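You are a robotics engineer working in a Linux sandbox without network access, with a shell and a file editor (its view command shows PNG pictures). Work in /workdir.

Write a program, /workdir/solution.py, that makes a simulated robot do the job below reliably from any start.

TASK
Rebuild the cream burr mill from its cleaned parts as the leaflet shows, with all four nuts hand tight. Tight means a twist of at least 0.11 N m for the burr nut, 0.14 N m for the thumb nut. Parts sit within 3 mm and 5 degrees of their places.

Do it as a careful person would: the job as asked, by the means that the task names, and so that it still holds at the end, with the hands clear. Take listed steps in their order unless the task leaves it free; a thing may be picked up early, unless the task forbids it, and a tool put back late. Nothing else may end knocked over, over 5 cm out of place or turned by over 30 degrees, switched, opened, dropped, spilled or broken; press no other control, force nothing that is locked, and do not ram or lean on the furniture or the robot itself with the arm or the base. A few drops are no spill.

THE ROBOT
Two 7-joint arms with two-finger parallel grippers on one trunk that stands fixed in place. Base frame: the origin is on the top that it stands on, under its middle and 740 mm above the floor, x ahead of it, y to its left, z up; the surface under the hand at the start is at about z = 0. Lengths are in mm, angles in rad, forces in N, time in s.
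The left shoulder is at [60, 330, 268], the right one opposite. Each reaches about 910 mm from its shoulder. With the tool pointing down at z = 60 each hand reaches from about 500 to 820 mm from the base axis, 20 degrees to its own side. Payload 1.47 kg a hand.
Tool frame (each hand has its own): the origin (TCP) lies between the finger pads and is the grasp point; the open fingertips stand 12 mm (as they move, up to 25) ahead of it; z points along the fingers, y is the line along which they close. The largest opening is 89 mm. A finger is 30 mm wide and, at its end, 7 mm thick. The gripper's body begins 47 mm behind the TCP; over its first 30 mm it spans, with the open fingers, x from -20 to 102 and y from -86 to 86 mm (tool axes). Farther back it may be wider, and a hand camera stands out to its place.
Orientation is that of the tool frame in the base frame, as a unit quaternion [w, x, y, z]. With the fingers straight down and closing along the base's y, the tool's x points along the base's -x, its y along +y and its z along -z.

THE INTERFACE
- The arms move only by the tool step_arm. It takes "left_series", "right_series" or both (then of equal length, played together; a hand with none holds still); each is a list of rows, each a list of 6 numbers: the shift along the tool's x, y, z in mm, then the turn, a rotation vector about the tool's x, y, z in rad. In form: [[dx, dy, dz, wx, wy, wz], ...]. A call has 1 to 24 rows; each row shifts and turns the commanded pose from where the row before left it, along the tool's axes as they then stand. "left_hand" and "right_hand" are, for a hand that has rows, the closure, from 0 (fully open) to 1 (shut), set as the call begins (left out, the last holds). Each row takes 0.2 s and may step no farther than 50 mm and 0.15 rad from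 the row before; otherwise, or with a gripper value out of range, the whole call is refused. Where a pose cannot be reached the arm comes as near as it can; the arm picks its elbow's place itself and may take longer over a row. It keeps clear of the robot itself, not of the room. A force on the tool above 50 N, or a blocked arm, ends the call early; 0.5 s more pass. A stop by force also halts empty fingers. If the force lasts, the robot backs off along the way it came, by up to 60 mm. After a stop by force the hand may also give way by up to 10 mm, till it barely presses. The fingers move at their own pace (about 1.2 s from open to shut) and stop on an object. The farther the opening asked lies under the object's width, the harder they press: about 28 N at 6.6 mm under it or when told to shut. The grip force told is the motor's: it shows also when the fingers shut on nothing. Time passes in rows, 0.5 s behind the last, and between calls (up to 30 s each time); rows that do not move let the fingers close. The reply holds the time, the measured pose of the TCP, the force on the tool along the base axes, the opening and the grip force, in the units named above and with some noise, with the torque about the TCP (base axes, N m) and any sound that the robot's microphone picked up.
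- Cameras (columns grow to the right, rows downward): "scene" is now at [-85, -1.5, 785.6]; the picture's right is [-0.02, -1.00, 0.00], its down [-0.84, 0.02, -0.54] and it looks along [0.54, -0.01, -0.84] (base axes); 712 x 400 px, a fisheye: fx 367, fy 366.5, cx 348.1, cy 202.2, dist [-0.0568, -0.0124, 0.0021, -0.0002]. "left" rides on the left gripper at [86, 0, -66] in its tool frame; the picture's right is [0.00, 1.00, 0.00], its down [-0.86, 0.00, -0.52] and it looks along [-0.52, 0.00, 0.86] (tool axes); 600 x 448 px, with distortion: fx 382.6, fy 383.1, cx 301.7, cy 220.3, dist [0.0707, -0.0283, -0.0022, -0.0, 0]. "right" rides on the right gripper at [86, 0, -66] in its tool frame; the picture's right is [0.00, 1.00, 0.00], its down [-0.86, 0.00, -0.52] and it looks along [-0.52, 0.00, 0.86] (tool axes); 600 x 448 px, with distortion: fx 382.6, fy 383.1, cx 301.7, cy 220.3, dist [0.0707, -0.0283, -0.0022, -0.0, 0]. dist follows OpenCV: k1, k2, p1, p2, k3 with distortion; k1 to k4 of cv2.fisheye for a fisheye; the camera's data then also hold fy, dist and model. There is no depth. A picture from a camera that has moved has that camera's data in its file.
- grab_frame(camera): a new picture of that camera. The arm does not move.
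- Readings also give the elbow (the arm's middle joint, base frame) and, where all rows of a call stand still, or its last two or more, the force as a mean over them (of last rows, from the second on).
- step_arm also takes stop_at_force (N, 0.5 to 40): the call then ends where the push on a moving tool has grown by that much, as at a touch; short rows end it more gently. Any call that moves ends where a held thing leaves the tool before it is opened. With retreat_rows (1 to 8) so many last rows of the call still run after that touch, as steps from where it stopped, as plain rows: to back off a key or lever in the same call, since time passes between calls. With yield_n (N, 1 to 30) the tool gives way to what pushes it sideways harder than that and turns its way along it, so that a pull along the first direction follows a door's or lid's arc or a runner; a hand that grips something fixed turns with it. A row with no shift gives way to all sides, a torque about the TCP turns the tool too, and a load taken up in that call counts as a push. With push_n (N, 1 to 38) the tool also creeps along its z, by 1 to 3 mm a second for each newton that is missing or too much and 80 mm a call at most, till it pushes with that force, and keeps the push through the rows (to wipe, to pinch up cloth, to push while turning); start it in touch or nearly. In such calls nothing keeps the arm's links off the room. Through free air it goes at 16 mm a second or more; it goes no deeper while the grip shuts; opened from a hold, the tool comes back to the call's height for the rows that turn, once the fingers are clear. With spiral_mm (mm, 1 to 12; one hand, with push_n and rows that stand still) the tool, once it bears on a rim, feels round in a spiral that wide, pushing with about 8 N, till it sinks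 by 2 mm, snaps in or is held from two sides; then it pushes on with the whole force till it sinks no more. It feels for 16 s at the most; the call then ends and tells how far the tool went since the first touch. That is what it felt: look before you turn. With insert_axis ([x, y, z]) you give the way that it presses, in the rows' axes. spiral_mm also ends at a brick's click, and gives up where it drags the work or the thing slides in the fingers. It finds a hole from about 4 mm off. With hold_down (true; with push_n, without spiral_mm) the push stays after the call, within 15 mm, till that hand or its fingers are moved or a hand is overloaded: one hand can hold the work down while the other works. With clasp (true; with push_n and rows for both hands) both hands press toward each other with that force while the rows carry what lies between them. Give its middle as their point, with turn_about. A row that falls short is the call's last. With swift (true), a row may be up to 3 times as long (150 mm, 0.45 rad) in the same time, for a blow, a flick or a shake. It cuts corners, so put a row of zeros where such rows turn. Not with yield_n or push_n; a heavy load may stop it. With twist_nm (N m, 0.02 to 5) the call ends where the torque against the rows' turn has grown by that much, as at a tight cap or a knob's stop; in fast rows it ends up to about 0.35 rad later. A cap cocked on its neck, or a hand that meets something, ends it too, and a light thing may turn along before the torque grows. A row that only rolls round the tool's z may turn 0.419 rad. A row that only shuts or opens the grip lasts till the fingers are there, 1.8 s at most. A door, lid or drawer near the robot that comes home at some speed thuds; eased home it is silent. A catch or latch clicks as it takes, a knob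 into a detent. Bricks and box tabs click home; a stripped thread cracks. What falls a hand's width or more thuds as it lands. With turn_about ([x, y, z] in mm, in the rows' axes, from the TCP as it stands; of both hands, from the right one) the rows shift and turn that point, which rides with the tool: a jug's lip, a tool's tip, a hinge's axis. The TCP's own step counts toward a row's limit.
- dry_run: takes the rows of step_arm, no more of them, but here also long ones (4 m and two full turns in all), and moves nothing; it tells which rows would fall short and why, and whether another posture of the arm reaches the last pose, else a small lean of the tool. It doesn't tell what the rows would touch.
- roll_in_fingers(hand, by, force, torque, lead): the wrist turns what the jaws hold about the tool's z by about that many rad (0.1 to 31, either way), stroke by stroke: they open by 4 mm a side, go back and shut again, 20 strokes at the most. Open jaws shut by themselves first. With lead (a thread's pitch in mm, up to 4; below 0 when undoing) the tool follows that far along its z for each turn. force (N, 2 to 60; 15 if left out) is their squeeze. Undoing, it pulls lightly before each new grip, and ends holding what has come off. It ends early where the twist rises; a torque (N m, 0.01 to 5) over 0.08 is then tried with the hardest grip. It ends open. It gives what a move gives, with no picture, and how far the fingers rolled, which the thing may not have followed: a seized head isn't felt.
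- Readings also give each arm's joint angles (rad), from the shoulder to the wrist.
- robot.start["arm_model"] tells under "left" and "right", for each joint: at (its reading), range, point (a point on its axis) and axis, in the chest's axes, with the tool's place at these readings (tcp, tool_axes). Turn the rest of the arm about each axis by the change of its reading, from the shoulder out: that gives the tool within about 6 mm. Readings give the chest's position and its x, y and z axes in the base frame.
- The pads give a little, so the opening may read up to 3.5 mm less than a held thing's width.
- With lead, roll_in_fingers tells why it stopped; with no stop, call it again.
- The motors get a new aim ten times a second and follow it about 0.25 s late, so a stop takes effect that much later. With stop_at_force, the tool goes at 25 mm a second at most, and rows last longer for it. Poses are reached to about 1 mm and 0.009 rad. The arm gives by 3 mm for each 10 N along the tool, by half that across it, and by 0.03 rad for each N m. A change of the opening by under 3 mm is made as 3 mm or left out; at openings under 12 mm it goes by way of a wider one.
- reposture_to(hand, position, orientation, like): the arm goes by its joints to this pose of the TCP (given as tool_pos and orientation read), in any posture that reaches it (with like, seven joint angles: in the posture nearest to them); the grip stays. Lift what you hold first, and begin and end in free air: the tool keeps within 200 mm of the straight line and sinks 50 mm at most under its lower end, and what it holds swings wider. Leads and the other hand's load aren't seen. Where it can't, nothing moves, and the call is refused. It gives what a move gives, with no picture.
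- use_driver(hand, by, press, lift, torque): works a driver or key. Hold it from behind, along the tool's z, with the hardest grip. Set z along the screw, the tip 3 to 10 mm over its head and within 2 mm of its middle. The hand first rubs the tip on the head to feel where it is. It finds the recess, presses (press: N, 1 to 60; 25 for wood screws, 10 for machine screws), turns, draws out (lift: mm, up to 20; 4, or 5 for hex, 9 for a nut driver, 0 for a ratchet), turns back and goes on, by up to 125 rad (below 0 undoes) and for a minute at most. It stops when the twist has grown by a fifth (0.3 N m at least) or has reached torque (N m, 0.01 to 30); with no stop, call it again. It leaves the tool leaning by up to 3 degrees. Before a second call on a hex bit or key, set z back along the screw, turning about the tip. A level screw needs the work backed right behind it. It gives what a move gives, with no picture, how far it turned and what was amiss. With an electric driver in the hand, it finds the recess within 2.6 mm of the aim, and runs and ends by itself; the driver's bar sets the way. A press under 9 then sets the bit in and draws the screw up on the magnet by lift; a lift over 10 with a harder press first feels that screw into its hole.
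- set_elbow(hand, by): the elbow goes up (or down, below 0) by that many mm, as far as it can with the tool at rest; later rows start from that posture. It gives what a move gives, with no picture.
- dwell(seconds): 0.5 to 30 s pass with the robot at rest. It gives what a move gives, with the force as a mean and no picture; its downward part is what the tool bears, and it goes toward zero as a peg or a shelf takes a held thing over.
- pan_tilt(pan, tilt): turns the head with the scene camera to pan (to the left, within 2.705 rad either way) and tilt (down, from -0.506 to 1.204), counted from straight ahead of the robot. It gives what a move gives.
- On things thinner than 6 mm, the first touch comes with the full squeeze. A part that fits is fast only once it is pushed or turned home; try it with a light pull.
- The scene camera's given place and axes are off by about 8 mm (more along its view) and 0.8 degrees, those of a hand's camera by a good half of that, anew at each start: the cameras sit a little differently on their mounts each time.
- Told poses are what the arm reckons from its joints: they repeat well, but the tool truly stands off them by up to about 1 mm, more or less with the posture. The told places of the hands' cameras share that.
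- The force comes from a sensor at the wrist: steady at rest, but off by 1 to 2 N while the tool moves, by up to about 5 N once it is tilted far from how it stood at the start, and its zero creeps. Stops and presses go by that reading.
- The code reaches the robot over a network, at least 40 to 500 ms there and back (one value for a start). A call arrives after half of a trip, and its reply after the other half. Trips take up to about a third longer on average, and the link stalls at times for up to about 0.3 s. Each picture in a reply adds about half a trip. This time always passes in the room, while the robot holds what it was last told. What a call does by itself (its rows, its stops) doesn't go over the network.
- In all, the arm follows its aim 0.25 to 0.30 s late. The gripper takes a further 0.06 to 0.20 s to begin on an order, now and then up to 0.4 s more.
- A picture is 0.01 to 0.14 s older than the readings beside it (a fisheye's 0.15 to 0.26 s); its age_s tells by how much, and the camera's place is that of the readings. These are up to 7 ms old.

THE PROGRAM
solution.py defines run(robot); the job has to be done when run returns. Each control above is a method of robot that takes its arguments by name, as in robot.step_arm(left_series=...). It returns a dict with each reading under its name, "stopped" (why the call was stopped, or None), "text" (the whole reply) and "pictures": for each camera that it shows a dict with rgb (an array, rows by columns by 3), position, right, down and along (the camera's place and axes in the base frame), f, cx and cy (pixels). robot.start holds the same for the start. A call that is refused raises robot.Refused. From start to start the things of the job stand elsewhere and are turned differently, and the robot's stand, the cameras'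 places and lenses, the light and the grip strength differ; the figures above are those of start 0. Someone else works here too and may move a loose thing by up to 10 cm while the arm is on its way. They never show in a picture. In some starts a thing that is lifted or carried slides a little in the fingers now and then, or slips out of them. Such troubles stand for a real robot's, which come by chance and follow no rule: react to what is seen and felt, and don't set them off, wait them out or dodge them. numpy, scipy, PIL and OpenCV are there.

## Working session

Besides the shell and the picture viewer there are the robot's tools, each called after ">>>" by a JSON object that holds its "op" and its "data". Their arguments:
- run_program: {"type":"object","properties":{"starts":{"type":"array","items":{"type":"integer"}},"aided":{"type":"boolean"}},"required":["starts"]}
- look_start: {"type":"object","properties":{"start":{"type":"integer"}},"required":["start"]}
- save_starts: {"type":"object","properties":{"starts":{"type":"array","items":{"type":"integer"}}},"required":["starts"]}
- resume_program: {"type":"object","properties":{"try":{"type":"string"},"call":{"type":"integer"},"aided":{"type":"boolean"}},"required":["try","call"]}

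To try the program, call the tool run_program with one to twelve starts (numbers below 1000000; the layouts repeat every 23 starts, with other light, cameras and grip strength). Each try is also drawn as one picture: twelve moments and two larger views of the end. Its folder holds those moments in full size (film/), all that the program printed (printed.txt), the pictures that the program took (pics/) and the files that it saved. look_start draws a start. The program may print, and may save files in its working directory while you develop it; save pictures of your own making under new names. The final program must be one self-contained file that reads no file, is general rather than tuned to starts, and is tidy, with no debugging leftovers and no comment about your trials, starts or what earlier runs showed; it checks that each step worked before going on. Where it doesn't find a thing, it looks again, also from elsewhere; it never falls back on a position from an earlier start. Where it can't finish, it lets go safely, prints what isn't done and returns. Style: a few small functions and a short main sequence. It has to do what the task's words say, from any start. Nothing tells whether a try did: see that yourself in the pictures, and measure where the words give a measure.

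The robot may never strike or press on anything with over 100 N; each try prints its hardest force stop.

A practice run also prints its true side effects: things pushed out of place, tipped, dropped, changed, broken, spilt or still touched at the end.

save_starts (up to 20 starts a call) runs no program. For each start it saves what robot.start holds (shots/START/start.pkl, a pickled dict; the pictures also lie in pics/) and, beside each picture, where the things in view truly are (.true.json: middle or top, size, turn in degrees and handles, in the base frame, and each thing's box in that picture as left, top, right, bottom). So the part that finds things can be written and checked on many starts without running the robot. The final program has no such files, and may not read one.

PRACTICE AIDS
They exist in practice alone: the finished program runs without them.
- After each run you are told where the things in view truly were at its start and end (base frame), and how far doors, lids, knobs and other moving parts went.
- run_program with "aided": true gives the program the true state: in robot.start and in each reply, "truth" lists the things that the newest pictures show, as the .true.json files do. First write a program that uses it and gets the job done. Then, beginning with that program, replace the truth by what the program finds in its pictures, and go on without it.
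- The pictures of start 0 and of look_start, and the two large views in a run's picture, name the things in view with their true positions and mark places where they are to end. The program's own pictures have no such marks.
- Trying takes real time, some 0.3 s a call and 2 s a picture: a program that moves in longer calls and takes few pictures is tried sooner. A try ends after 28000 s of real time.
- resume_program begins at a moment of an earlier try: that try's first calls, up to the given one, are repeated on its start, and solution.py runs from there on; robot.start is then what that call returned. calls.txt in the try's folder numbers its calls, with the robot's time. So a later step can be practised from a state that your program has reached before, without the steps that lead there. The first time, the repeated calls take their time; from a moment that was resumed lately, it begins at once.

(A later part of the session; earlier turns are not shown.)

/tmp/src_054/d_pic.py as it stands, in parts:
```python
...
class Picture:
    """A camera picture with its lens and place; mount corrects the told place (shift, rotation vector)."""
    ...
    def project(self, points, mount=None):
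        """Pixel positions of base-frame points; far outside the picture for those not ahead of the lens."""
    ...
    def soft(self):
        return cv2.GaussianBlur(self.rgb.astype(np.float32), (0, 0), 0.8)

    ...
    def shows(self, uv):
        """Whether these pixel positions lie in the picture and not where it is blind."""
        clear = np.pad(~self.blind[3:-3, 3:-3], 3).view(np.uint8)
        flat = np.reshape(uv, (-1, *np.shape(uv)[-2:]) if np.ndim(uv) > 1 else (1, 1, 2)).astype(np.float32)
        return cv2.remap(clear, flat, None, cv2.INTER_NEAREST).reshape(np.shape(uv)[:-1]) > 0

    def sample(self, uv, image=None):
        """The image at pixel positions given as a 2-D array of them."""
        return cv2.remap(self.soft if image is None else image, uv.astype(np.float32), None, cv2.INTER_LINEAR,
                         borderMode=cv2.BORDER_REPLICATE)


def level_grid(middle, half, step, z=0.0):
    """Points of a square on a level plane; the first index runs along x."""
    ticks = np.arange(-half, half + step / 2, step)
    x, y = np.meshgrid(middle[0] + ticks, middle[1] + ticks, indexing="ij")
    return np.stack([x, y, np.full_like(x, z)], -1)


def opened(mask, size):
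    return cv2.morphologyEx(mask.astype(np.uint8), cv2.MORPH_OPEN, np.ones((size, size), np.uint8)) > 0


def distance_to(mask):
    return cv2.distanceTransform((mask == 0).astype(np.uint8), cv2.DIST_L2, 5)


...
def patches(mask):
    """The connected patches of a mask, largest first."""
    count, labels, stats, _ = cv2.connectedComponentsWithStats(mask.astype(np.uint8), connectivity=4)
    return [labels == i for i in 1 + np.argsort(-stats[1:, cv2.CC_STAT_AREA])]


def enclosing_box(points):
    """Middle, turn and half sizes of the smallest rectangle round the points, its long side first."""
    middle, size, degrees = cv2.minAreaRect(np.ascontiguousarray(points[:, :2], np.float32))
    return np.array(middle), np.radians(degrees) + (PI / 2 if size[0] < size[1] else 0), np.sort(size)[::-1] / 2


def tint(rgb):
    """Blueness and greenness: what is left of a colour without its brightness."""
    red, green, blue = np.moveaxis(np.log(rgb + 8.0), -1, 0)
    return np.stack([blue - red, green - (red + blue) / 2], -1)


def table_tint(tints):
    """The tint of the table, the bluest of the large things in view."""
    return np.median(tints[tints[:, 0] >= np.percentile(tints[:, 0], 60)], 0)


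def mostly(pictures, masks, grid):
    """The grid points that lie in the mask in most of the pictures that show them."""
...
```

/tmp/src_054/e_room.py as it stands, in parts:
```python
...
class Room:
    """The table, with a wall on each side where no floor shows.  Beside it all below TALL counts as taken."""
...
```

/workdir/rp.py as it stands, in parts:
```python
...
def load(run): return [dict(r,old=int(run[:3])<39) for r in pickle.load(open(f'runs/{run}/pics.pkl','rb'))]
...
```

```bash
cd /workdir; cat src/d_pic.py src/h_survey.py; cat pv.py | head -40; ls runs/054_start105/pics/*.png | head -40 | xargs -n1 basename | tr '\n' ' '
```

```text
# ---------------------------------------------------------------- pictures

def squared_slopes(image):
    """The colours' squared gradient: its size, and its two parts at twice its angle."""
    x, y = (cv2.Sobel(image, -1, *order) / 8 for order in ((1, 0), (0, 1)))
    return np.stack([x * x + y * y, x * x - y * y, 2 * x * y], -1).sum(2)


def meets(eye, rays, balls, rim=8.0):
    """Whether rays from the eye pass through or close by any of the balls."""
    offsets = balls[:, :3] - eye
    grazing = np.sqrt(np.maximum((offsets ** 2).sum(1) - (balls[:, 3] + rim) ** 2, 1))
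    return (rays @ offsets.T > grazing).any(-1)


def recent(method):
    """A property that is remembered for the last few pictures only, to spare memory."""
    return property(lru_cache(maxsize=5)(method))


class Picture:
    """A camera picture with its lens and place; mount corrects the told place (shift, rotation vector)."""

    def __init__(self, data, mount):
        self.data, self.mount, self.rgb = data, mount, data["rgb"]
        self.screens = []  # things that may stand before what is looked for
        u, _, v = np.linalg.svd(np.array([data["right"], data["down"], data["along"]]).T)
        self.told_axes, self.told_place = u @ v, np.array(data["position"], float)

    def camera(self, mount=None):
        mount = self.mount if mount is None else mount
        return (self.told_place + self.told_axes @ mount[:3],
                self.told_axes @ Rotation.from_rotvec(mount[3:]).as_matrix())

    def project(self, points, mount=None):
        """Pixel positions of base-frame points; far outside the picture for those not ahead of the lens."""
        place, axes = self.camera(mount)
        x, y, z = np.moveaxis((points - place) @ axes, -1, 0)
        k, r = self.data["dist"], np.hypot(x, y) + 1e-9
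        angle = np.arctan2(r, z)
        if self.data["model"] == "fisheye":
            scale = angle * np.polyval([k[3], k[2], k[1], k[0], 1], angle ** 2) / r
            x, y = (np.where(angle < 1.2, v * scale, -10.0) for v in (x, y))
        else:
            x, y = (v / np.maximum(z, r / 10) for v in (x, y))
            r2 = np.minimum(x * x + y * y, 1.3)
            scale = np.polyval([k[4], k[1], k[0], 1], r2)
            x, y = (x * scale + 2 * k[2] * x * y + k[3] * (r2 + 2 * x * x),
                    y * scale + 2 * k[3] * x * y + k[2] * (r2 + 2 * y * y))
        return np.stack([x * self.data["f"] + self.data["cx"], y * self.data["fy"] + self.data["cy"]], -1)

    def rays(self, uv):
        """The directions in which a hand camera looks at these pixel positions."""
        lens = np.array([[self.data["f"], 0, self.data["cx"]], [0, self.data["fy"], self.data["cy"]], [0, 0, 1]])
        flat = cv2.undistortPoints(np.reshape(uv, (-1, 1, 2)).astype(float), lens, np.array(self.data["dist"]))
        return unit(np.insert(flat.reshape(np.shape(uv)), 2, 1, -1) @ self.camera()[1].T)

    def onto_level(self, uv, z):
        place, rays = self.camera()[0], self.rays(uv)
        return place + rays * (z - place[2]) / np.minimum(rays[..., 2:], -1e-3)

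    def mapped(self, test):
        """A mask from a test of pixel positions that is made on every fourth of them."""
        rows, columns = self.rgb.shape[:2]
        uv = np.stack(np.meshgrid(np.arange(1.5, columns, 4), np.arange(1.5, rows, 4)), -1)
        return cv2.resize(test(uv).astype(np.float32), (columns, rows)) > 0.1

    def behind(self, balls):
        return self.mapped(lambda uv: meets(self.camera()[0], self.rays(uv), balls))

    @cached_property
    def blind(self):
        """Where something stands in the way."""
        return np.zeros(self.rgb.shape[:2], bool)

    @recent
    def soft(self):
        return cv2.GaussianBlur(self.rgb.astype(np.float32), (0, 0), 0.8)

    @recent
    def slopes(self):
        return squared_slopes(self.soft)

    @recent
    def faint(self):
        """The squared gradient that grain and soft shadows may have."""
        return 9 * np.median(self.slopes[..., 0]) + (0.022 * (self.soft.mean(-1) + 25)) ** 2

    @recent
    def ridges(self):
        """The slopes, scaled to about 1 on a sharp edge and falling off fast beside it."""
        return self.slopes[..., 1:] / (cv2.dilate(self.slopes[..., 0], np.ones((3, 3))) + self.faint)[..., None]

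    def sharp(self):
        """Where there are edges that blurring would weaken, as it does not those of shadows."""
        blurred = squared_slopes(cv2.GaussianBlur(self.soft, (0, 0), 2.5))[..., 0]
        return self.slopes[..., 0] > 0.7 * self.faint + 2 * blurred

    def covered(self, things, rim=0):
        """Where these things show in the picture."""
        mask = np.zeros(self.rgb.shape[:2], np.uint8)
        for thing in things:
            for prism in thing.kind.prisms:
                uv = self.project(thing.at(prism.corners))
                cv2.fillConvexPoly(mask, cv2.convexHull(np.round(uv).astype(np.int32)), 1)
        return grown(mask, rim) if rim else mask > 0

    def shows(self, uv):
        """Whether these pixel positions lie in the picture and not where it is blind."""
        clear = np.pad(~self.blind[3:-3, 3:-3], 3).view(np.uint8)
        flat = np.reshape(uv, (-1, *np.shape(uv)[-2:]) if np.ndim(uv) > 1 else (1, 1, 2)).astype(np.float32)
        return cv2.remap(clear, flat, None, cv2.INTER_NEAREST).reshape(np.shape(uv)[:-1]) > 0

    def sample(self, uv, image=None):
        """The image at pixel positions given as a 2-D array of them."""
        return cv2.remap(self.soft if image is None else image, uv.astype(np.float32), None, cv2.INTER_LINEAR,
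                         borderMode=cv2.BORDER_REPLICATE)


def level_grid(middle, half, step, z=0.0):
    """Points of a square on a level plane; the first index runs along x."""
    ticks = np.arange(-half, half + step / 2, step)
    x, y = np.meshgrid(middle[0] + ticks, middle[1] + ticks, indexing="ij")
    return np.stack([x, y, np.full_like(x, z)], -1)


def opened(mask, size):
    return cv2.morphologyEx(mask.astype(np.uint8), cv2.MORPH_OPEN, np.ones((size, size), np.uint8)) > 0


def distance_to(mask):
    return cv2.distanceTransform((mask == 0).astype(np.uint8), cv2.DIST_L2, 5)


def grown(mask, rim):
    return distance_to(mask) <= rim


def patches(mask):
    """The connected patches of a mask, largest first."""
    count, labels, stats, _ = cv2.connectedComponentsWithStats(mask.astype(np.uint8), connectivity=4)
    return [labels == i for i in 1 + np.argsort(-stats[1:, cv2.CC_STAT_AREA])]


def enclosing_box(points):
    """Middle, turn and half sizes of the smallest rectangle round the points, its long side first."""
    middle, size, degrees = cv2.minAreaRect(np.ascontiguousarray(points[:, :2], np.float32))
    return np.array(middle), np.radians(degrees) + (PI / 2 if size[0] < size[1] else 0), np.sort(size)[::-1] / 2


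def tint(rgb):
    """Blueness and greenness: what is left of a colour without its brightness."""
    red, green, blue = np.moveaxis(np.log(rgb + 8.0), -1, 0)
    return np.stack([blue - red, green - (red + blue) / 2], -1)


def table_tint(tints):
    """The tint of the table, the bluest of the large things in view."""
    return np.median(tints[tints[:, 0] >= np.percentile(tints[:, 0], 60)], 0)


def mostly(pictures, masks, grid):
    """The grid points that lie in the mask in most of the pictures that show them."""
    votes = np.zeros(grid.shape[:2])
    for picture, mask in zip(pictures, masks):
        uv = picture.project(grid)
        votes += picture.shows(uv) * (picture.sample(uv, mask.astype(np.float32)) - 0.5)
    return votes > 0


def find_table(pictures):
    """The table's middle, turn and half sizes, and points of the dark floor that shows round it."""
    top, floor = level_grid((200, 0), 1400, 10), level_grid((0, 0), 1600, 20, -740.0)
    tints, lights = [tint(p.soft) for p in pictures], [p.soft.max(-1) for p in pictures]
    ahead = [p.project(level_grid((220, 0), 200, 10)) for p in pictures]
    colour = table_tint(np.vstack([p.sample(uv, t)[p.shows(uv)] for p, uv, t in zip(pictures, ahead, tints)]))
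    blue = [(np.abs(t - colour) < (0.11, 0.045)).all(-1) & (v > 30) & (v < 235) for t, v in zip(tints, lights)]
    pieces = patches(opened(mostly(pictures, blue, top), 4))
    table = top[np.any([p for p in pieces if p.sum() > 0.15 * pieces[0].sum()], 0)]
    dark = mostly(pictures, [v < 0.25 * np.percentile(v, 90) for v in lights], floor)
    return *enclosing_box(table), floor[opened(dark, 15) & patches(dark)[0]]


# ---------------------------------------------------------------- looking over the table

def look_round(bot):
    pictures = []
    for pan in (-2.4, -1.2, 0.0, 1.2, 2.4):
        bot.call("pan_tilt", pan=pan, tilt=0.98)
        bot.call("dwell", seconds=0.5)
        pictures.append(bot.look("scene"))
    return pictures


def shown_from(bot, hand, q, cells, robot):
    """The points of the table that a hand's camera would show in this posture, with a part's width round them."""
    position, axes = tool_pose(hand, q)
    eye = position + axes @ EYE
    x, y, z = ((cells - eye) @ axes @ turn(1, -EYE_TILT)).T
    shown = (np.abs(y) < 0.66 * z) & (x < 0.48 * z) & (x > -0.28 * z) & (z < 520)
    if not shown.any():
        return shown
    points = (cells[shown][:, None] + 25 * CIRCLE[::9]).reshape(-1, 3)
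    hidden = meets(eye, unit(points - eye), np.vstack([robot, bot.balls(hand, 6, q)]))
    for thing in filter(None, (bot.leaflet, bot.mill)):
        hidden |= thing.hides(points, eye)
    shown[shown] = ~hidden.reshape(-1, 4).any(1)
    return shown


def viewpoints(bot, hand, height, askew, pitch, spacing):
    """Free postures with the hand's camera at this height, and turned by askew from the way to the arm's base."""
    eyes = level_grid(SHOULDER[hand] + bot.rng.uniform(-40, 40, 3), 700, spacing, height).reshape(-1, 3)
    eyes = eyes[bot.room.inside_edge(eyes) > 40]
    axes = downward(np.arctan2(*(SHOULDER[hand] - eyes).T[1::-1]) + askew, pitch)
    q = postures(hand, eyes - apply(axes, EYE), axes)[:, ::len(SWINGS)]
    q = q[np.arange(len(q)), np.nan_to_num(np.abs(q[..., [2, 4]]).sum(-1), nan=9).argmin(1)]
    q = q[ordinary(q) & (np.abs(q[:, 0]) < 2.2)]
    return q[bot.space(hand, 89, work=FAR).clearance(q) > 35] if len(q) else q


def views_from_above(bot, cells, height, hands):
    """Few hand-camera postures that together show these points: straight down, and aslant for what that leaves out."""
    robot = {hand: np.vstack([FIXED, bot.balls(other_hand(hand), posture=bot.rest(other_hand(hand), FAR))]) for hand in hands}
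    views, enough = [], max(0.005 * len(cells), 1)
    for bearings in ([(0.0, -EYE_TILT, 80)], [(askew, 0.0, 55) for askew in (-2.6, -1.6, -0.8, 0.8, 1.6, 2.6)]):
        options = [(hand, q, shown_from(bot, hand, q, cells, robot[hand]))
                   for hand in hands for bearing in bearings for q in viewpoints(bot, hand, height, *bearing)]
        unseen = np.ones(len(cells), bool)
        while options:
            hand, q, shown = max(options, key=lambda o: (o[2] & unseen).sum())
            if (shown & unseen).sum() < enough:
                break
            views.append((hand, q))
            unseen &= ~shown
        cells = cells[unseen]
    return sorted(views, key=lambda v: (v[0], v[1][0]))


def photograph(bot, cells, height=430.0, hands=HANDS):
    """Pictures from above that together show these points; a view that the arm does not get to is left out."""
    pictures = []
    for hand, q in views_from_above(bot, cells, height, [hand for hand in hands if not bot.grips[hand]]):
        with suppress(Trouble):
            bot.go(hand, q)
            bot.grip(hand, 89)
            pictures.append(bot.look(hand))
    return pictures


def left_out(cells, pictures):
    """The points that none of the pictures shows with a part's width round them."""
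    return cells[~np.any([p.shows(p.project(cells[:, None] + 28 * CIRCLE[::6])).all(1) for p in pictures], 0)]


def table_cells(room, step=30):
    """Points of the table within the arms' reach."""
    cells = level_grid(room.middle, 800, step).reshape(-1, 3)
    near = np.min([np.linalg.norm((cells - s)[:, :2], axis=1) for s in SHOULDER.values()], 0)
    return cells[(room.inside_edge(cells) > 10) & (near < 760) & (near > 60) & (cells[:, 0] > -220)]


from sim import *
def crop(pic,things,size=260,gamma=.6,pad=1.35,dots=True,centre=None,rad=None):
    t=things[0];eye=pic.camera()[0];c=t.at((0,0,t.kind.height/2)) if centre is None else centre
    uv=pic.project(c);r=(rad or np.hypot(t.kind.radius,t.kind.height/2)*pad)*pic.data['f']/((c-eye)@pic.camera()[1][:,2]);k=size/2/r
    M=np.array([[k,0,size/2-k*uv[0]],[0,k,size/2-k*uv[1]]])
    im=cv2.warpAffine(pic.rgb[...,::-1].copy(),M,(size,size),flags=cv2.INTER_CUBIC);im=(255*(im/255.)**gamma).astype(np.uint8)
    if dots:
        for t in things:
            for p in pic.project(t.at(t.edges(eye)[0]))@M[:,:2].T+M[:,2]:
                if np.abs(p).max()<5000: cv2.circle(im,(int(p[0]*8),int(p[1]*8)),7,(0,255,0),-1,cv2.LINE_AA,3)
    return im
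def label(im,s): cv2.putText(im,s,(3,12),0,0.4,(0,255,255),1);return im
def pose_of(n,h):
    w,x,y,z=n[h+'_orientation'];return np.array(n[h+'_tool_pos']),Rotation.from_quat([x,y,z,w]).as_matrix()
CAM=np.array([[0,1,0],[-0.856,0,-0.517],[-0.517,0,0.856]]).T
def mkpic(p,mount=None,gap=89,n=None,h=None):
    pic=Picture(p,np.zeros(6) if mount is None else mount.copy());ax=pic.told_axes@CAM.T;u,_,v=np.linalg.svd(ax);ax=u@v
    pic.tool=pic.told_place-ax@EYE,ax
    if n is not None:
        gap=n[h+'_finger_gap'];pic.tool=np.array(n[h+'_tool_pos']),ax;pic.told_place=pic.tool[0]+ax@EYE
    pic.gap=gap;pic.blind=pic.covered([fingers(*pic.tool,gap)],3);return pic
000_left.png 000_right.png 000_scene.png 003_scene.png 006_scene.png 009_scene.png 012_scene.png 015_scene.png 024_left.png 027_left.png 031_left.png 033_left.png 039_right.png 043_right.png 049_right.png 054_right.png 058_right.png 069_left.png 075_left.png 080_left.png 082_left.png 084_left.png 090_right.png 093_right.png 095_right.png 101_left.png 104_left.png 107_left.png 112_left.png 114_left.png 117_left.png 124_right.png 129_right.png 132_right.png 134_right.png 137_right.png 145_left.png 151_left.png 155_left.png 158_left.png 
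```

```bash
cd /workdir; cat src/i_find.py; sed -n 1,60p src/b_arm.py | head -5; grep -n "^def \|^class " src/a_head.py src/b_arm.py src/g_match.py
```

```text
# ---------------------------------------------------------------- finding things

def bareness(pictures, grid, room):
    """For grid points: 1 where the table shows, down to -1 where it never does, 0 where nothing is known."""
    seen, bare = np.zeros((2, *grid.shape[:2]))
    for picture in pictures:
        uv = picture.project(grid)
        shown = picture.shows(uv) & (room.inside_edge(grid) > 10)
        if shown.sum() > 500:
            tints = picture.sample(uv, tint(picture.soft))
            seen += shown
            bare += shown * (tints[..., 0] > table_tint(tints[shown])[0] - 0.13)
    return np.minimum(4 * bare / np.maximum(seen, 1) - 1, 1) * (seen > 0)


def find_large(kind, pictures, room, former=None, step=5.0):
    """Finds the mill or the leaflet by the patch of table that it covers, then by its edges."""
    grid = level_grid(room.middle, 800, step)
    bare, foot = bareness(pictures, grid, room), kind.prisms[0].corners
    middle, half = (foot.max(0) + foot.min(0)) / 2 * (1, 1, 0), np.ptp(foot, axis=0)[:2] / 2
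    guesses = []
    for yaw in np.arange(60) * PI / 60:
        outside = (np.abs(level_grid((0, 0), step * int(kind.radius / step + 20), step) @ turn(2, yaw))[..., :2] - half).max(-1)
        fit = cv2.filter2D(bare, -1, np.clip(outside / 5, -1, 1) * (outside < 20), borderType=cv2.BORDER_CONSTANT)
        guesses.append((fit.max(), yaw, grid[np.unravel_index(fit.argmax(), fit.shape)]))
    _, yaw, place = max(guesses, key=lambda guess: guess[0])
    ways = [Thing(kind, place - turn(2, a) @ (middle + (x * half[0], 0, 0)), turn(2, a))
            for a in (yaw, yaw + PI) for x in (0, -0.15, 0.15)]
    if kind is LEAFLET:  # its stand is alike from both sides, but its print faces the work
        ways = [way for way in ways if (room.middle - way.place) @ way.axes[:, 1] < 60]
    pictures = sorted(pictures, key=lambda p: -support(p, ways[0])[1])[:4]
    ways = [fitted(way, pictures, ON_TABLE, reaches=(12, 8, 6, 4, 2.5)) for way in ways + [former] if way]
    return max(ways, key=lambda way: sum(np.prod(support(p, fitted(way, [p], ON_TABLE, reaches=(6, 3)))) for p in pictures))


def hide(pictures, thing):
    for picture in pictures:
        picture.blind |= picture.covered([thing], 8)


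def blobs(picture, room):
    """A mask for each patch of sharp edges on the table, with its gaps filled."""
    blind = picture.blind | picture.mapped(lambda uv: room.inside_edge(picture.onto_level(uv, 0.0)) < 20)
    sharp, clear = picture.sharp() & ~blind, ~grown(blind, 6)
    outlines = cv2.findContours(grown(sharp, 3).astype(np.uint8), cv2.RETR_EXTERNAL, cv2.CHAIN_APPROX_SIMPLE)[0]
    masks = (cv2.fillConvexPoly(np.zeros(sharp.shape, np.uint8), cv2.convexHull(o), 1) > 0 for o in outlines if len(o) > 10)
    return [mask for mask in masks if (mask & sharp & clear).sum() > 30]


def explained(picture, thing, region):
    """The share of the sharp edges in a region that are the thing's own."""
    own = np.zeros(region.shape, bool)
    uv = picture.project(thing.at(thing.edges(picture.camera()[0], 0.4)[0]))
    x, y = np.round(uv[picture.shows(uv)]).astype(int).T
    own[y, x] = True
    region = region & ~picture.blind
    edges = np.linalg.norm(picture.ridges[region], axis=-1) ** 3
    return edges[grown(own, 2)[region]].sum() / (edges.sum() + 5)


def colour_match(picture, thing):
    """How well (0 to 1) the colour where the thing shows is that of its kind."""
    away = np.where(picture.blind, np.inf, distance_to(picture.covered([thing])))
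    own, round_it = picture.soft[away == 0], picture.soft[(away > 8) & (away < 20)]
    if min(len(own), len(round_it)) < 10:
        return 0.0
    own, round_it, usual = own.mean(0), np.median(round_it, 0), np.array(thing.kind.colour)
    colour = np.r_[tint(own) - tint(round_it), np.log((own.mean() + 8) / (round_it.mean() + 8))]
    spread = ((0.08, 0.05, 0.45) + np.abs(usual) * (0.35, 0.25, 0)) * (1.8 if thing.kind.fallen else 1)
    return np.exp(-0.5 * (((colour - usual) / spread) ** 2).sum())


def band_match(picture, part):
    """The tube's ends differ only by the black band at its foot: how much brighter the other one shows."""
    if part.kind is not TUBE:
        return 1.0
    foot, top = (picture.sample(picture.project(part.at(27.5 * CIRCLE + z * UP))[None], picture.soft).mean() for z in (4, 66))
    return np.clip((top + 8) / (foot + 8), 0.6, 1.6)


def best_stance(picture, thing, centres, yaws=None):
    """The thing standing, in any turn or in one of these, at that one of the pixels where the picture bears it out best."""
    yaws = np.arange(24 // thing.kind.alike) * PI / 12 if yaws is None else yaws
    tries = [t for _, t in sorted((best_shift(picture, thing.turned(yaw), centres) for yaw in yaws), key=lambda t: -t[0])[:3]]
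    if len(tries) > 1 and np.linalg.norm(thing.place - picture.camera()[0]) < 250:
        tries = [max((best_shift(picture, t.turned(yaw), around(picture.project(t.middle), 4))
                      for yaw in np.linspace(-0.18, 0.18, 13)), key=lambda t: t[0])[1] for t in tries]
    return max((fitted(t, [picture], ON_TABLE, reaches=(2.5, 1.5)) for t in tries), key=lambda t: support(picture, t)[0])


def likeliest(pictures, part):
    """Of all the ways in which the part may rest near its place, the one that the pictures agree on best."""
    tries = [fitted(best_stance(p, Thing(kind, part.place), around(p.project(part.middle), 45, 1.5)), pictures, ON_TABLE)
             for p in pictures for kind in stances(part.kind.proper)]
    tries += [fitted(thing.turned(PI), pictures, ON_TABLE) for thing in tries if thing.kind.alike == 1]
    clearest = max(tries, key=lambda thing: sum(support(p, thing)[0] for p in pictures))
    regions = [p.covered([clearest], 6) for p in pictures]

    def score(thing):
        views = [fitted(thing, [p], 0.06 * ON_TABLE, (5, 3, 1.5)) for p in pictures]
        return sum(support(p, view)[0] * explained(p, view, region) * band_match(p, view.proper)
                   for p, view, region in zip(pictures, views, regions))

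    return max(tries, key=score)


def matched(picture, kind, blob):
    """The kind standing where it best fits a blob, and how well (0 to 1) it does."""
    pixels = np.argwhere(blob)[:, ::-1]
    thing = Thing(kind, picture.onto_level(pixels.mean(0), kind.height / 2) * (1, 1, 0))
    size = picture.covered([thing]).sum() / len(pixels)
    if not 0.04 < size < 2.5 or size > 0.4 and colour_match(picture, thing) < 0.002:
        return 0.0, thing
    centres = pixels[(pixels.sum(1) % 2 == 0) & (distance_to(~blob)[blob] > min(0.3 * np.sqrt(size * len(pixels)), 12) - 3)]
    thing = best_stance(picture, thing, np.vstack([centres[::len(centres) // 2000 + 1], pixels.mean(0)]))
    edges, shown = support(picture, thing)
    return edges * min(shown / 0.8, 1) * explained(picture, thing, blob) * colour_match(picture, thing), thing


def in_view(picture, thing):
    return picture.shows(picture.project(thing.at(np.vstack([p.corners for p in thing.kind.prisms])))).mean()


def overlap(a, b):
    return apart(a, b) < 0.6 * (a.kind.radius + b.kind.radius)


def find_parts(pictures, room, wanted, known, upset):
    """The best matches for the wanted kinds (a Counter) that do not stand where a known thing does."""
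    kinds = [stance for kind in wanted for stance in (stances(kind) if kind in upset else [kind])]
    sightings = [matched(p, kind, blob) for p in pictures for blob in blobs(p, room) for kind in kinds]
    sightings, rated = [s for s in sightings if s[0] > 0.06], []
    for _, thing in sightings:
        same = [(score, t) for score, t in sightings if t.kind is thing.kind and apart(t, thing) < 10]
        chances = max(len(same), sum(in_view(p, thing) > 0.8 for p in pictures))
        scores, things = zip(*same)
        place = np.average([t.place for t in things], 0, np.square(scores))
        rated.append((sum(scores) / (chances + 0.3), replace(things[np.argmax(scores)], place=place)))
    sites = []
    for score, thing in sorted(rated, key=lambda r: -r[0]):
        if not any(overlap(thing, t) for t in known):
            site = next((site for site in sites if overlap(thing, site["first"])), None)
            if site is None:
                sites.append(site := {"first": thing})
            site.setdefault(thing.kind.proper, (score, thing))
    slots = list(wanted.elements())
    scores = np.array([[site.get(kind, (0,))[0] for kind in slots] for site in sites]).reshape(len(sites), len(slots))
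    return [sites[i][slots[j]][1] for i, j in zip(*linear_sum_assignment(-scores)) if scores[i, j] > 0.11]


# ---------------------------------------------------------------- the arms' geometry
# Given for the right arm with all joints at zero, from its shoulder; the left one is its mirror image.

SHOULDER = {"left": np.array([60.0, 330.0, 268.0]), "right": np.array([60.0, -330.0, 268.0])}
MIRROR = {"left": np.array([1.0, -1.0, 1.0]), "right": np.ones(3)}
src/a_head.py:25:class Trouble(Exception):
src/a_head.py:29:class Blocked(Trouble):
src/a_head.py:33:class Misjudged(Trouble):
src/a_head.py:37:class Lost(Trouble):
src/a_head.py:41:class Refusal(Blocked):
src/a_head.py:48:def wrap(angle):
src/a_head.py:52:def unit(v):
src/a_head.py:56:def turn(axis, angle):
src/a_head.py:67:def apply(m, v):
src/a_head.py:71:def downward(yaw, pitch=0.0):
src/b_arm.py:26:def beads(a, b, radius):
src/b_arm.py:37:def fingertip(gap):
src/b_arm.py:42:def body(gap, load=None):
src/b_arm.py:54:def berth(gap):
src/b_arm.py:62:def link_frames(q):
src/b_arm.py:71:def place_balls(hand, q, links, points):
src/b_arm.py:76:def tool_pose(hand, q):
src/b_arm.py:82:def rolled(hand, q, angle):
src/b_arm.py:97:def postures(hand, position, axes):
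src/b_arm.py:133:def joint_room(q):
src/b_arm.py:138:def wrist_out(q):
src/b_arm.py:144:def ordinary(q):
src/g_match.py:10:def fingers(position, axes, gap):
src/g_match.py:19:class HandPicture(Picture):
src/g_match.py:31:def mount_from_fingers(pictures):
src/g_match.py:48:def drawn(picture, thing):
src/g_match.py:60:def doubled(normal):
src/g_match.py:64:def support(picture, thing):
src/g_match.py:72:def nearest_edges(picture, thing, reach):
src/g_match.py:87:def fitted(thing, pictures, play, reaches=(4, 2.5, 1.5)):
src/g_match.py:109:def best_shift(picture, thing, centres):
src/g_match.py:121:def around(uv, reach, step=1.0):
```

```bash
cd /workdir; sed -n 1,47p src/g_match.py; cat sim.py | head -30; cat lib.py | head
cat > cr.py <<'E'
"""replay of a clean run's pictures"""
from pv import *
import json,glob,os,sys
from PIL import Image
def data(f):
    d=json.load(open(f[:-4]+'.json'));d['rgb']=np.array(Image.open(f).convert('RGB'));return d
def files(run): return sorted(glob.glob(f'runs/{run}/pics/*.png'),key=lambda f:int(os.path.basename(f).split('_')[0]))
def room_of(run): return Room([Picture(data(f),np.zeros(6)) for f in files(run) if 'scene' in f and not os.path.basename(f).startswith('000')][:5])
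E
cat > q70.py <<'E'
from cr import *
for run in ['054_start105']+['054_start%d'%k for k in (100,101,102,103,104,106,107,108,109,110,111)]:
    r=room_of(run);print(run,r.middle,np.degrees(r.yaw).round(1),r.half,r.low,r.high)
import pickle
s=pickle.load(open('runs/052_start59/states.pkl','rb'));k=min(s);print(s[k]['room'],s[k]['leaflet'],s[k]['mill'],[(t[0],np.round(t[1])) for t in s[k]['loose']])
E
python3 q70.py
```

```text
# ---------------------------------------------------------------- matching shapes to pictures

ON_TABLE = np.array([20.0, 20.0, 0.0, 0.0, 0.0, 0.3])  # how far a pose may be off, along and about its axes
MOUNT_PLAY = np.array([3.0, 3.0, 4.5, 0.005, 0.005, 0.005])
FINGER_OUTLINE = np.array([  # straight pieces of an open finger's outline as its camera sees it, in the tool frame
    [(14.3, 52.15, 0), (14.3, 52.15, 8)], [(14.3, 47.7, 10.5), (14.3, 50.3, 10.5)],
    [(-9.7, 44.4, 10.16), (8.3, 44.4, 10.16)], [(-14.7, 44.4, -5), (-14.7, 44.4, 7)]])


def fingers(position, axes, gap):
    """A hand's fingers as a thing, to tell what they hide."""
    tip, inner = fingertip(gap), gap / 2
    parts = [(15, 0, 8, tip - 70, tip - 1), (11, 0, 14.5, tip - 70, tip - 12), (15, 0, 30, tip - 75, tip - 50)]
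    prisms = [slab(x, *sorted([side * (inner + a), side * (inner + b)]), low, high)
              for side in (-1, 1) for x, a, b, low, high in parts]
    return Thing(Kind("fingers", 60, 70, prisms), position, axes)


class HandPicture(Picture):
    """A picture by a hand's camera; it is blind where the fingers or the robot's other parts (as balls) show."""

    def __init__(self, data, mount, hand, fingers, robot):
        super().__init__(data, mount)
        self.hand, self.told_place, self.fingers, self.robot = hand, fingers.at(EYE), fingers, robot

    @cached_property
    def blind(self):
        return self.covered([self.fingers], 5) | self.behind(self.robot)


def mount_from_fingers(pictures):
    """How a hand's camera sits on its mount, from the dark outline that its open fingers leave in all its pictures."""
    light = np.percentile([p.soft.mean(-1) for p in pictures], 75, 0)
    dark = light < np.percentile(light[-120:], [8, 55]) @ (0.6, 0.4)
    outside = cv2.GaussianBlur(np.where(dark, 0.5 - distance_to(~dark), distance_to(dark) - 0.5).astype(float), (0, 0), 1)
    points = np.linspace(FINGER_OUTLINE[:, 0], FINGER_OUTLINE[:, 1], 8).reshape(-1, 3)
    points = pictures[-1].fingers.at(np.vstack([points, points * (1, -1, 1)]))

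    def misses(x):
        return np.r_[map_coordinates(outside, pictures[-1].project(points, x * MOUNT_PLAY).T[::-1], order=1, mode="nearest"), x]

    fit = least_squares(misses, np.zeros(6), loss="soft_l1")
    if np.percentile(np.abs(fit.fun[:-6]), 85) > 1.2:
        raise Trouble("the fingers do not show clearly")
    return fit.x * MOUNT_PLAY


from lib import *
from db import *
from t4 import Fake
KIND={k.name:k for k in (MILL,LEAFLET,CUP,CHUTE,SWEEPER,CONE,BURR_NUT,SPACER,CARRIER,THUMB_NUT,RING_BURR,TUBE,STOPPER)}
KIND['burr mill']=MILL;KIND['bean tube stopper']=STOPPER
_R={}
def room_of(s):
    if not _R and os.path.exists('rooms.pkl'): _R.update(pickle.load(open('rooms.pkl','rb')))
    if s not in _R:
        _R[s]=Room([Picture(p,np.zeros(6)) for c,p,n in pickle.load(open(SURV[s],'rb'))[:5]]).__dict__;pickle.dump(_R,open('rooms.pkl','wb'))
    r=Room.__new__(Room);r.__dict__.update(_R[s]);return r
def true_things(T):
    out=[]
    for t in T:
        k=KIND[t['name']];th=Thing(k,np.array([*t['centre'][:2],0.]),turn(2,np.radians(t['yaw'])))
        if k is MILL: th.place=th.at((0,33.3,0))
        if k is CARRIER: th.place=th.at((0,-9,0))
        out.append(th)
    return out
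def world(s):
    bot=Bot(Fake(s));bot.room=room_of(s);bot.room.unknown=45;T=true_things(DB[s])
    bot.mill=[t for t in T if t.kind is MILL][0];bot.leaflet=[t for t in T if t.kind is LEAFLET][0];bot.loose=[t for t in T if t.kind not in(MILL,LEAFLET)]
    return bot
import glob,pickle,warnings,time,sys,json
exec(compile(''.join(open(f).read() for f in sorted(glob.glob('src/[a-z]_*.py'))),'all.py','exec'))
open('all.py','w').write(''.join(open(f).read() for f in sorted(glob.glob('src/[a-z]_*.py'))))
from mont import montage
np.set_printoptions(precision=1,suppress=True,linewidth=200)
054_start105 [365.  25.   0.] 90.0 [425. 415.] [-825. -405.] [520. 815.]
054_start100 [241.6 264.5   0. ] 45.8 [634.6 416.5] [-767.8 -816.5] [624.6 406.5]
054_start101 [242.5 262.5   0. ] 45.0 [632.9 417.2] [-763.  -817.2] [622.9 407.2]
054_start102 [370. 110.   0.] 90.0 [650. 430.] [-1050.  -420.] [640. 830.]
054_start103 [330. -90.   0.] 135.0 [650.5 424.3] [-640.5 -414.3] [702.9 824.3]
054_start104 [375. 105.   0.] 90.0 [645. 425.] [-1045.  -415.] [635. 825.]
054_start106 [ 360. -195.    0.] 90.0 [635. 420.] [-1035.  -410.] [740. 820.]
054_start107 [335. -95.   0.] 135.0 [657.6 431.3] [-647.6 -421.3] [710.  831.3]
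054_start108 [365. 115.   0.] 90.0 [655. 425.] [-1055.  -415.] [645. 825.]
054_start109 [355. 100.   0.] 90.0 [640. 425.] [-1040.  -415.] [630. 825.]
054_start110 [277.5 -97.5   0. ] 135.0 [661.1 431.3] [-651.1 -421.3] [671.1 831.3]
054_start111 [360.  95.   0.] 90.0 [635. 420.] [-1035.  -410.] [625. 820.]
{'yaw': 1.5707963267948966, 'half': [649.9998779296875, 434.99993896484375], 'middle': [365.00006103515625, -190.0001220703125, 0.0], 'unknown': 45.0, 'low': [-1049.9998779296875, -424.99993896484375], 'high': [735.0001220703125, 834.9999389648438]} ('leaflet', [634.9036612800587, -550.187900865305, 0.0], [[0.1674028721942134, 0.9858885730046413, 0.0], [-0.9858885730046413, 0.16740287219421343, 0.0], [0.0, 0.0, 1.0]]) ('mill', [424.12647820878755, -229.57376579155732, 0.0], [[-0.025721772536241402, 0.9996691404747842, 0.0], [-0.9996691404747842, -0.025721772536241402, 0.0], [0.0, 0.0, 1.0]]) [('burr nut', array([ 316., -121.,    0.])), ('cone burr', array([151., 208.,   0.])), ('spacer', array([ 443., -123.,   -0.])), ('chute', array([  87., -173.,    0.])), ('sweeper wheel', array([220., -53.,  -0.])), ('ring burr', array([ 152., -474.,    0.])), ('burr carrier', array([ 352., -374.,    0.])), ('spacer', array([ 297., -636.,    0.])), ('stopper', array([391., 208.,   0.])), ('bean tube', array([357.,  80.,   0.])), ('thumb nut', array([ 340., -518.,    0.])), ('thumb nut', array([ 461., -370.,    0.])), ('spacer', array([ 451., -498.,    0.])), ('dosing cup', array([ 191., -203.,    0.])), ('thumb nut', array([ 354., -698.,   -0.]))]
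```

```bash
cd /workdir; cat > q71.py <<'E'
from cr import *
def masks(pictures):
    top = level_grid((200, 0), 1400, 10)
    tints, lights = [tint(p.soft) for p in pictures], [p.soft.max(-1) for p in pictures]
    ahead = [p.project(level_grid((220, 0), 200, 10)) for p in pictures]
    colour = table_tint(np.vstack([p.sample(uv, t)[p.shows(uv)] for p, uv, t in zip(pictures, ahead, tints)]))
    blue = [(np.abs(t - colour) < (0.11, 0.045)).all(-1) & (v > 30) & (v < 235) for t, v in zip(tints, lights)]
    m=mostly(pictures, blue, top);pieces = patches(opened(m, 4))
    return top,m,pieces,blue
run='054_start105'
P=[Picture(data(f),np.zeros(6)) for f in files(run) if 'scene' in f and not os.path.basename(f).startswith('000')][:5]
top,m,pieces,blue=masks(P);print([p.sum() for p in pieces])
a=np.hstack([P[k].rgb[...,::-1] for k in (1,2)]);b=np.hstack([blue[k]*np.uint8(255) for k in (1,2)])[...,None].repeat(3,2)
c=cv2.resize((m*np.uint8(120)+np.any(pieces,0)*np.uint8(135))[::-1,::-1],(400,400))[...,None].repeat(3,2)
o=P[2].sample(P[2].project(top))[::-1,::-1,::-1].astype(np.uint8)
cv2.imwrite('v/a.png',np.vstack([np.hstack([a,cv2.resize(o,(400,400))]),np.hstack([b,c])]))
E
python3 q71.py
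```

```text
[np.int64(5131), np.int64(599), np.int64(449), np.int64(97)]
```

View /workdir/v/a.png

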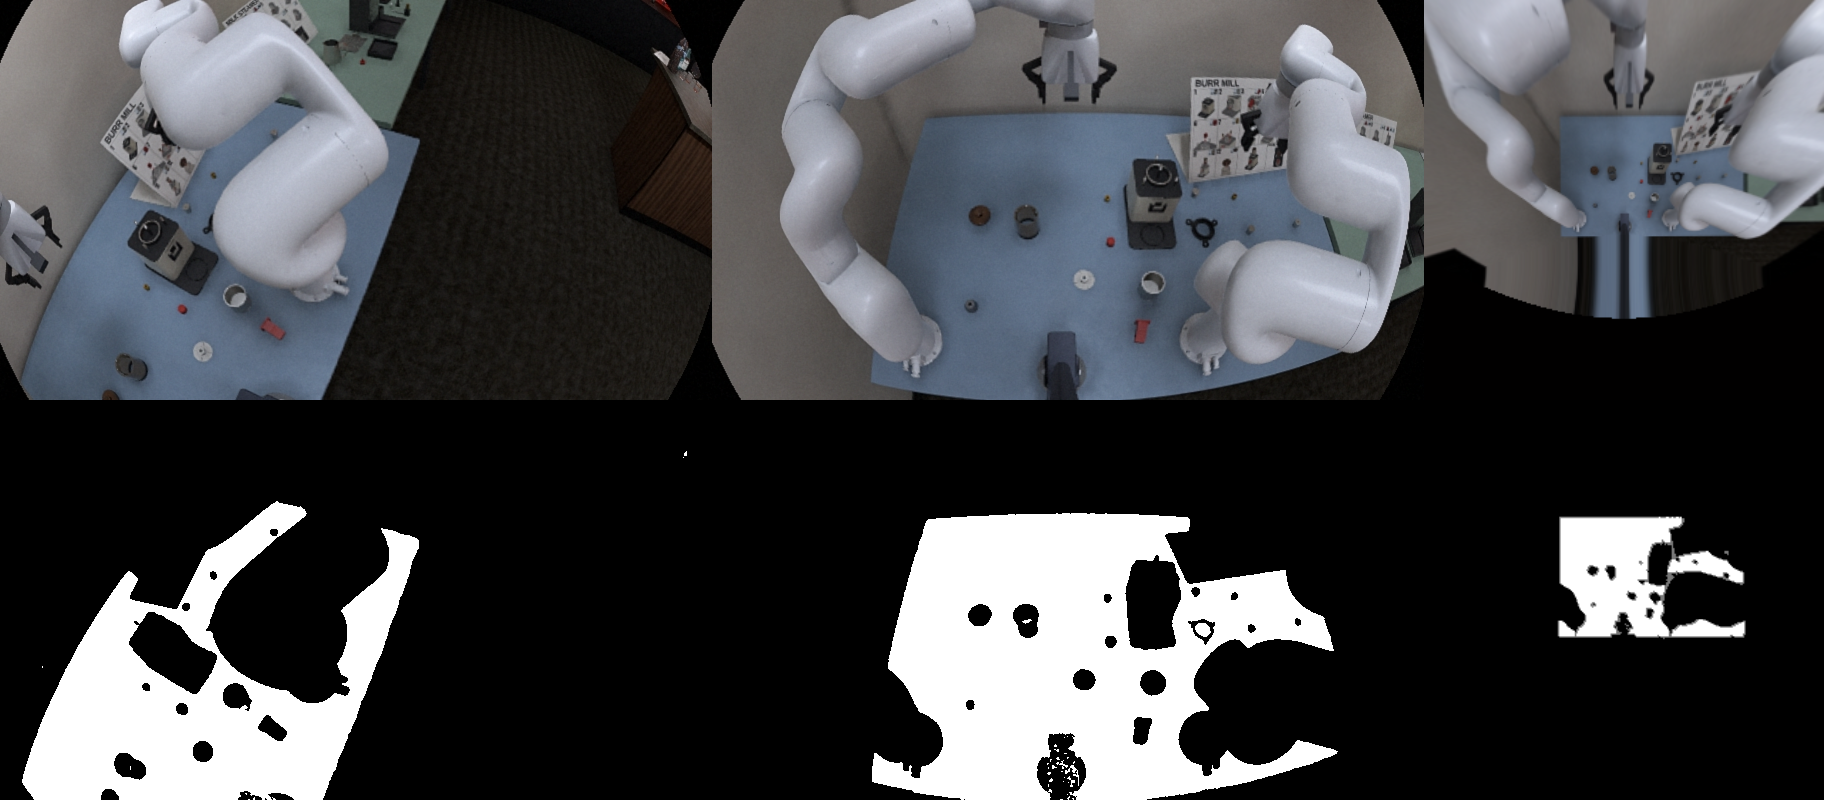

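```bash
cd /workdir; cat > q72.py <<'E'
from cr import *
from multiprocessing import Pool
def scenes(run):
    if os.path.exists(f'runs/{run}/pics.pkl'):
        L=pickle.load(open(f'runs/{run}/pics.pkl','rb'))[:5]
        if len(L)<5: return None
        if isinstance(L[0],dict):
            if any(r['cam']!='scene' for r in L): return None
            return [dict(r['data'],rgb=cv2.imdecode(np.frombuffer(r['data']['rgb'],np.uint8),1)) for r in L]
        return [p for c,p,n in L] if all(len(x)==3 and x[0]=='scene' for x in L) else None
    return [data(f) for f in files(run) if 'scene' in f and not os.path.basename(f).startswith('000')][:5]
def one(run):
    try: S=scenes(run)
    except Exception as e: return None
    if not S or len(S)<5: return None
    pictures=[Picture(d,np.zeros(6)) for d in S]
    top = level_grid((200, 0), 1400, 10)
    tints, lights = [tint(p.soft) for p in pictures], [p.soft.max(-1) for p in pictures]
    ahead = [p.project(level_grid((220, 0), 200, 10)) for p in pictures]
    colour = table_tint(np.vstack([p.sample(uv, t)[p.shows(uv)] for p, uv, t in zip(pictures, ahead, tints)]))
    blue = [(np.abs(t - colour) < (0.11, 0.045)).all(-1) & (v > 30) & (v < 235) for t, v in zip(tints, lights)]
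    return run,mostly(pictures, blue, top)
if __name__=='__main__':
    seen={};
    for d in sorted(glob.glob('runs/0*_start*')):
        r=os.path.basename(d)
        if int(r[:3]) in (11,12,14,38,40,42,43,45,52,54): seen[r.split('start')[1]]=r
    with Pool(6) as p: R=[x for x in p.map(one,list(seen.values())) if x]
    pickle.dump(R,open('tabmasks.pkl','wb'));print(len(R))
E
nproc; time python3 q72.py
cat > q73.py <<'E'
from cr import *
top = level_grid((200, 0), 1400, 10)
for run,m in pickle.load(open('tabmasks.pkl','rb')):
    P=patches(opened(m,4));big=[p for p in P if p.sum()>0.15*P[0].sum()]
    a=enclosing_box(top[np.any(big,0)]);b=enclosing_box(top[np.any(P,0)]);d=distance_to(P[0])
    print(run,a[2].round(),b[2].round(),[(int(p.sum()),int(d[p].min())) for p in P])
E
python3 q73.py | cut -c1-150
```

```text
2
60
038_start0 [658. 431.] [658. 431.] [(5877, 0)]
042_start5 [643. 424.] [643. 424.] [(6094, 0)]
040_start1 [658. 428.] [658. 428.] [(5955, 0)]
042_start10 [635. 420.] [635. 420.] [(6140, 0)]
042_start11 [668. 435.] [668. 435.] [(7542, 0)]
012_start2 [655. 435.] [660. 435.] [(6338, 0), (37, 2)]
043_start3 [635. 415.] [635. 415.] [(4670, 0), (1480, 2), (64, 3)]
042_start4 [650. 421.] [650. 421.] [(6949, 0)]
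042_start6 [645. 420.] [645. 420.] [(6177, 0)]
045_start7 [645. 430.] [645. 430.] [(6366, 0)]
043_start8 [668. 431.] [668. 431.] [(7354, 0), (270, 2)]
045_start9 [626. 428.] [626. 428.] [(6064, 0)]
038_start12 [625. 410.] [625. 410.] [(6155, 0), (69, 16)]
040_start13 [667. 436.] [667. 436.] [(6532, 0), (177, 31)]
042_start14 [650. 435.] [650. 435.] [(6590, 0)]
042_start15 [665. 442.] [665. 442.] [(6495, 0)]
040_start16 [661. 430.] [661. 430.] [(7373, 0), (116, 16)]
045_start17 [635. 420.] [635. 420.] [(6770, 0), (164, 11)]
045_start18 [655. 430.] [654. 431.] [(6146, 0), (49, 26)]
040_start19 [640. 420.] [640. 420.] [(6781, 0), (152, 11)]
045_start20 [645. 420.] [645. 420.] [(7120, 0), (96, 2)]
040_start21 [619. 408.] [618. 410.] [(5907, 0), (209, 18), (29, 3), (20, 7)]
045_start22 [650. 430.] [650. 430.] [(6240, 0)]
043_start23 [640. 424.] [640. 424.] [(5599, 0)]
043_start24 [658. 428.] [658. 428.] [(5913, 0)]
043_start25 [650. 430.] [650. 430.] [(6826, 0)]
043_start35 [630. 410.] [630. 410.] [(6222, 0), (123, 2), (114, 19), (47, 2)]
043_start36 [640. 430.] [650. 430.] [(6209, 0), (274, 25)]
043_start38 [640. 414.] [640. 414.] [(5471, 0), (16, 26)]
043_start39 [651. 423.] [653. 423.] [(7041, 0), (134, 2), (58, 2), (47, 26)]
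045_start27 [647. 428.] [647. 428.] [(6154, 0)]
045_start28 [665. 431.] [665. 431.] [(7064, 0), (52, 4)]
045_start29 [650. 430.] [650. 430.] [(5927, 0), (224, 3)]
045_start33 [645. 420.] [645. 420.] [(6994, 0), (72, 20)]
045_start34 [651. 424.] [651. 424.] [(6075, 0), (16, 2)]
045_start37 [655. 435.] [655. 435.] [(5755, 0), (1337, 3)]
052_start45 [660. 440.] [660. 440.] [(6838, 0), (32, 7)]
052_start47 [643. 414.] [643. 414.] [(5252, 0), (16, 20)]
052_start49 [648. 428.] [648. 428.] [(6953, 0), (202, 20)]
052_start51 [658. 428.] [658. 428.] [(6818, 0)]
052_start54 [626. 411.] [626. 411.] [(6046, 0), (126, 8), (24, 2)]
052_start55 [638. 420.] [638. 420.] [(6319, 0)]
052_start58 [646. 422.] [646. 422.] [(6457, 0), (122, 3), (96, 13)]
052_start59 [650. 435.] [650. 435.] [(6731, 0), (69, 5)]
052_start61 [640. 417.] [640. 417.] [(5614, 0), (16, 12)]
052_start62 [640. 430.] [640. 430.] [(6704, 0), (31, 18)]
052_start65 [665. 432.] [665. 432.] [(7218, 0), (250, 3)]
052_start67 [650. 420.] [650. 420.] [(7024, 0)]
054_start100 [635. 416.] [635. 416.] [(6546, 0)]
054_start101 [633. 417.] [633. 417.] [(6967, 0)]
054_start102 [650. 430.] [650. 430.] [(6979, 0), (89, 16)]
054_start103 [651. 424.] [651. 424.] [(6269, 0)]
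054_start104 [645. 425.] [650. 425.] [(5556, 0), (724, 2)]
054_start105 [425. 415.] [650. 415.] [(5131, 0), (599, 10), (449, 3), (97, 2)]
054_start106 [635. 420.] [635. 420.] [(6302, 0), (24, 11)]
054_start107 [658. 431.] [658. 431.] [(6336, 0)]
054_start108 [655. 425.] [655. 425.] [(7394, 0), (69, 17)]
054_start109 [640. 425.] [640. 425.] [(6630, 0), (107, 19), (62, 2)]
054_start110 [661. 431.] [661. 431.] [(6016, 0)]
054_start111 [635. 420.] [637. 421.] [(6672, 0), (133, 2), (124, 15)]
real	0m9.047s
user	0m13.247s
sys	0m2.952s
```

```bash
cd /workdir; awk '$2>415' runs/054_start108/calls.txt | grep -v reposture | awk '{printf "%s:%s:%s ", $1,$2,substr($4,1,4)}'; echo; ls runs/054_start108/pics/*.png | xargs -n1 basename | sort -n | tail -45 | tr '\n' ' '
```

```text
230:417.6:step 237:428.1:step 238:428.3:grab 239:430.5:step 240:430.7:grab 241:432.2:step 242:432.4:grab 243:434.4:grab 252:458.4:grab 255:462.8:grab 258:466.7:grab 260:469.2:grab 262:470.7:grab 265:474.1:grab 268:477.1:grab 272:482.4:grab 282:500.7:step 283:500.9:grab 287:506.6:grab 291:513.8:grab 294:516.5:grab 295:521.3:pan_ 296:535.2:step 303:546.3:step 304:546.5:grab 305:547.5:step 306:547.7:grab 307:548.8:step 308:548.9:grab 309:550.9:grab 320:577.0:grab 323:582.2:grab 326:585.7:grab 328:587.6:grab 330:589.5:grab 333:593.7:grab 336:597.9:grab 338:599.2:grab 342:604.4:grab 348:618.0:step 349:618.2:grab 352:622.4:grab 355:625.7:grab 358:629.4:grab 359:634.5:pan_ 
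205_left.png 214_left.png 216_left.png 225_left.png 228_left.png 235_right.png 238_right.png 242_right.png 244_right.png 255_left.png 263_right.png 265_right.png 274_right.png 276_right.png 279_right.png 280_right.png 290_left.png 293_left.png 296_left.png 298_left.png 300_left.png 303_left.png 306_left.png 311_left.png 322_right.png 327_right.png 331_right.png 334_right.png 345_right.png 347_right.png 349_right.png 350_right.png 362_left.png 365_left.png 368_left.png 370_left.png 372_left.png 375_left.png 379_left.png 381_left.png 385_left.png 392_right.png 395_right.png 398_right.png 402_right.png 
```

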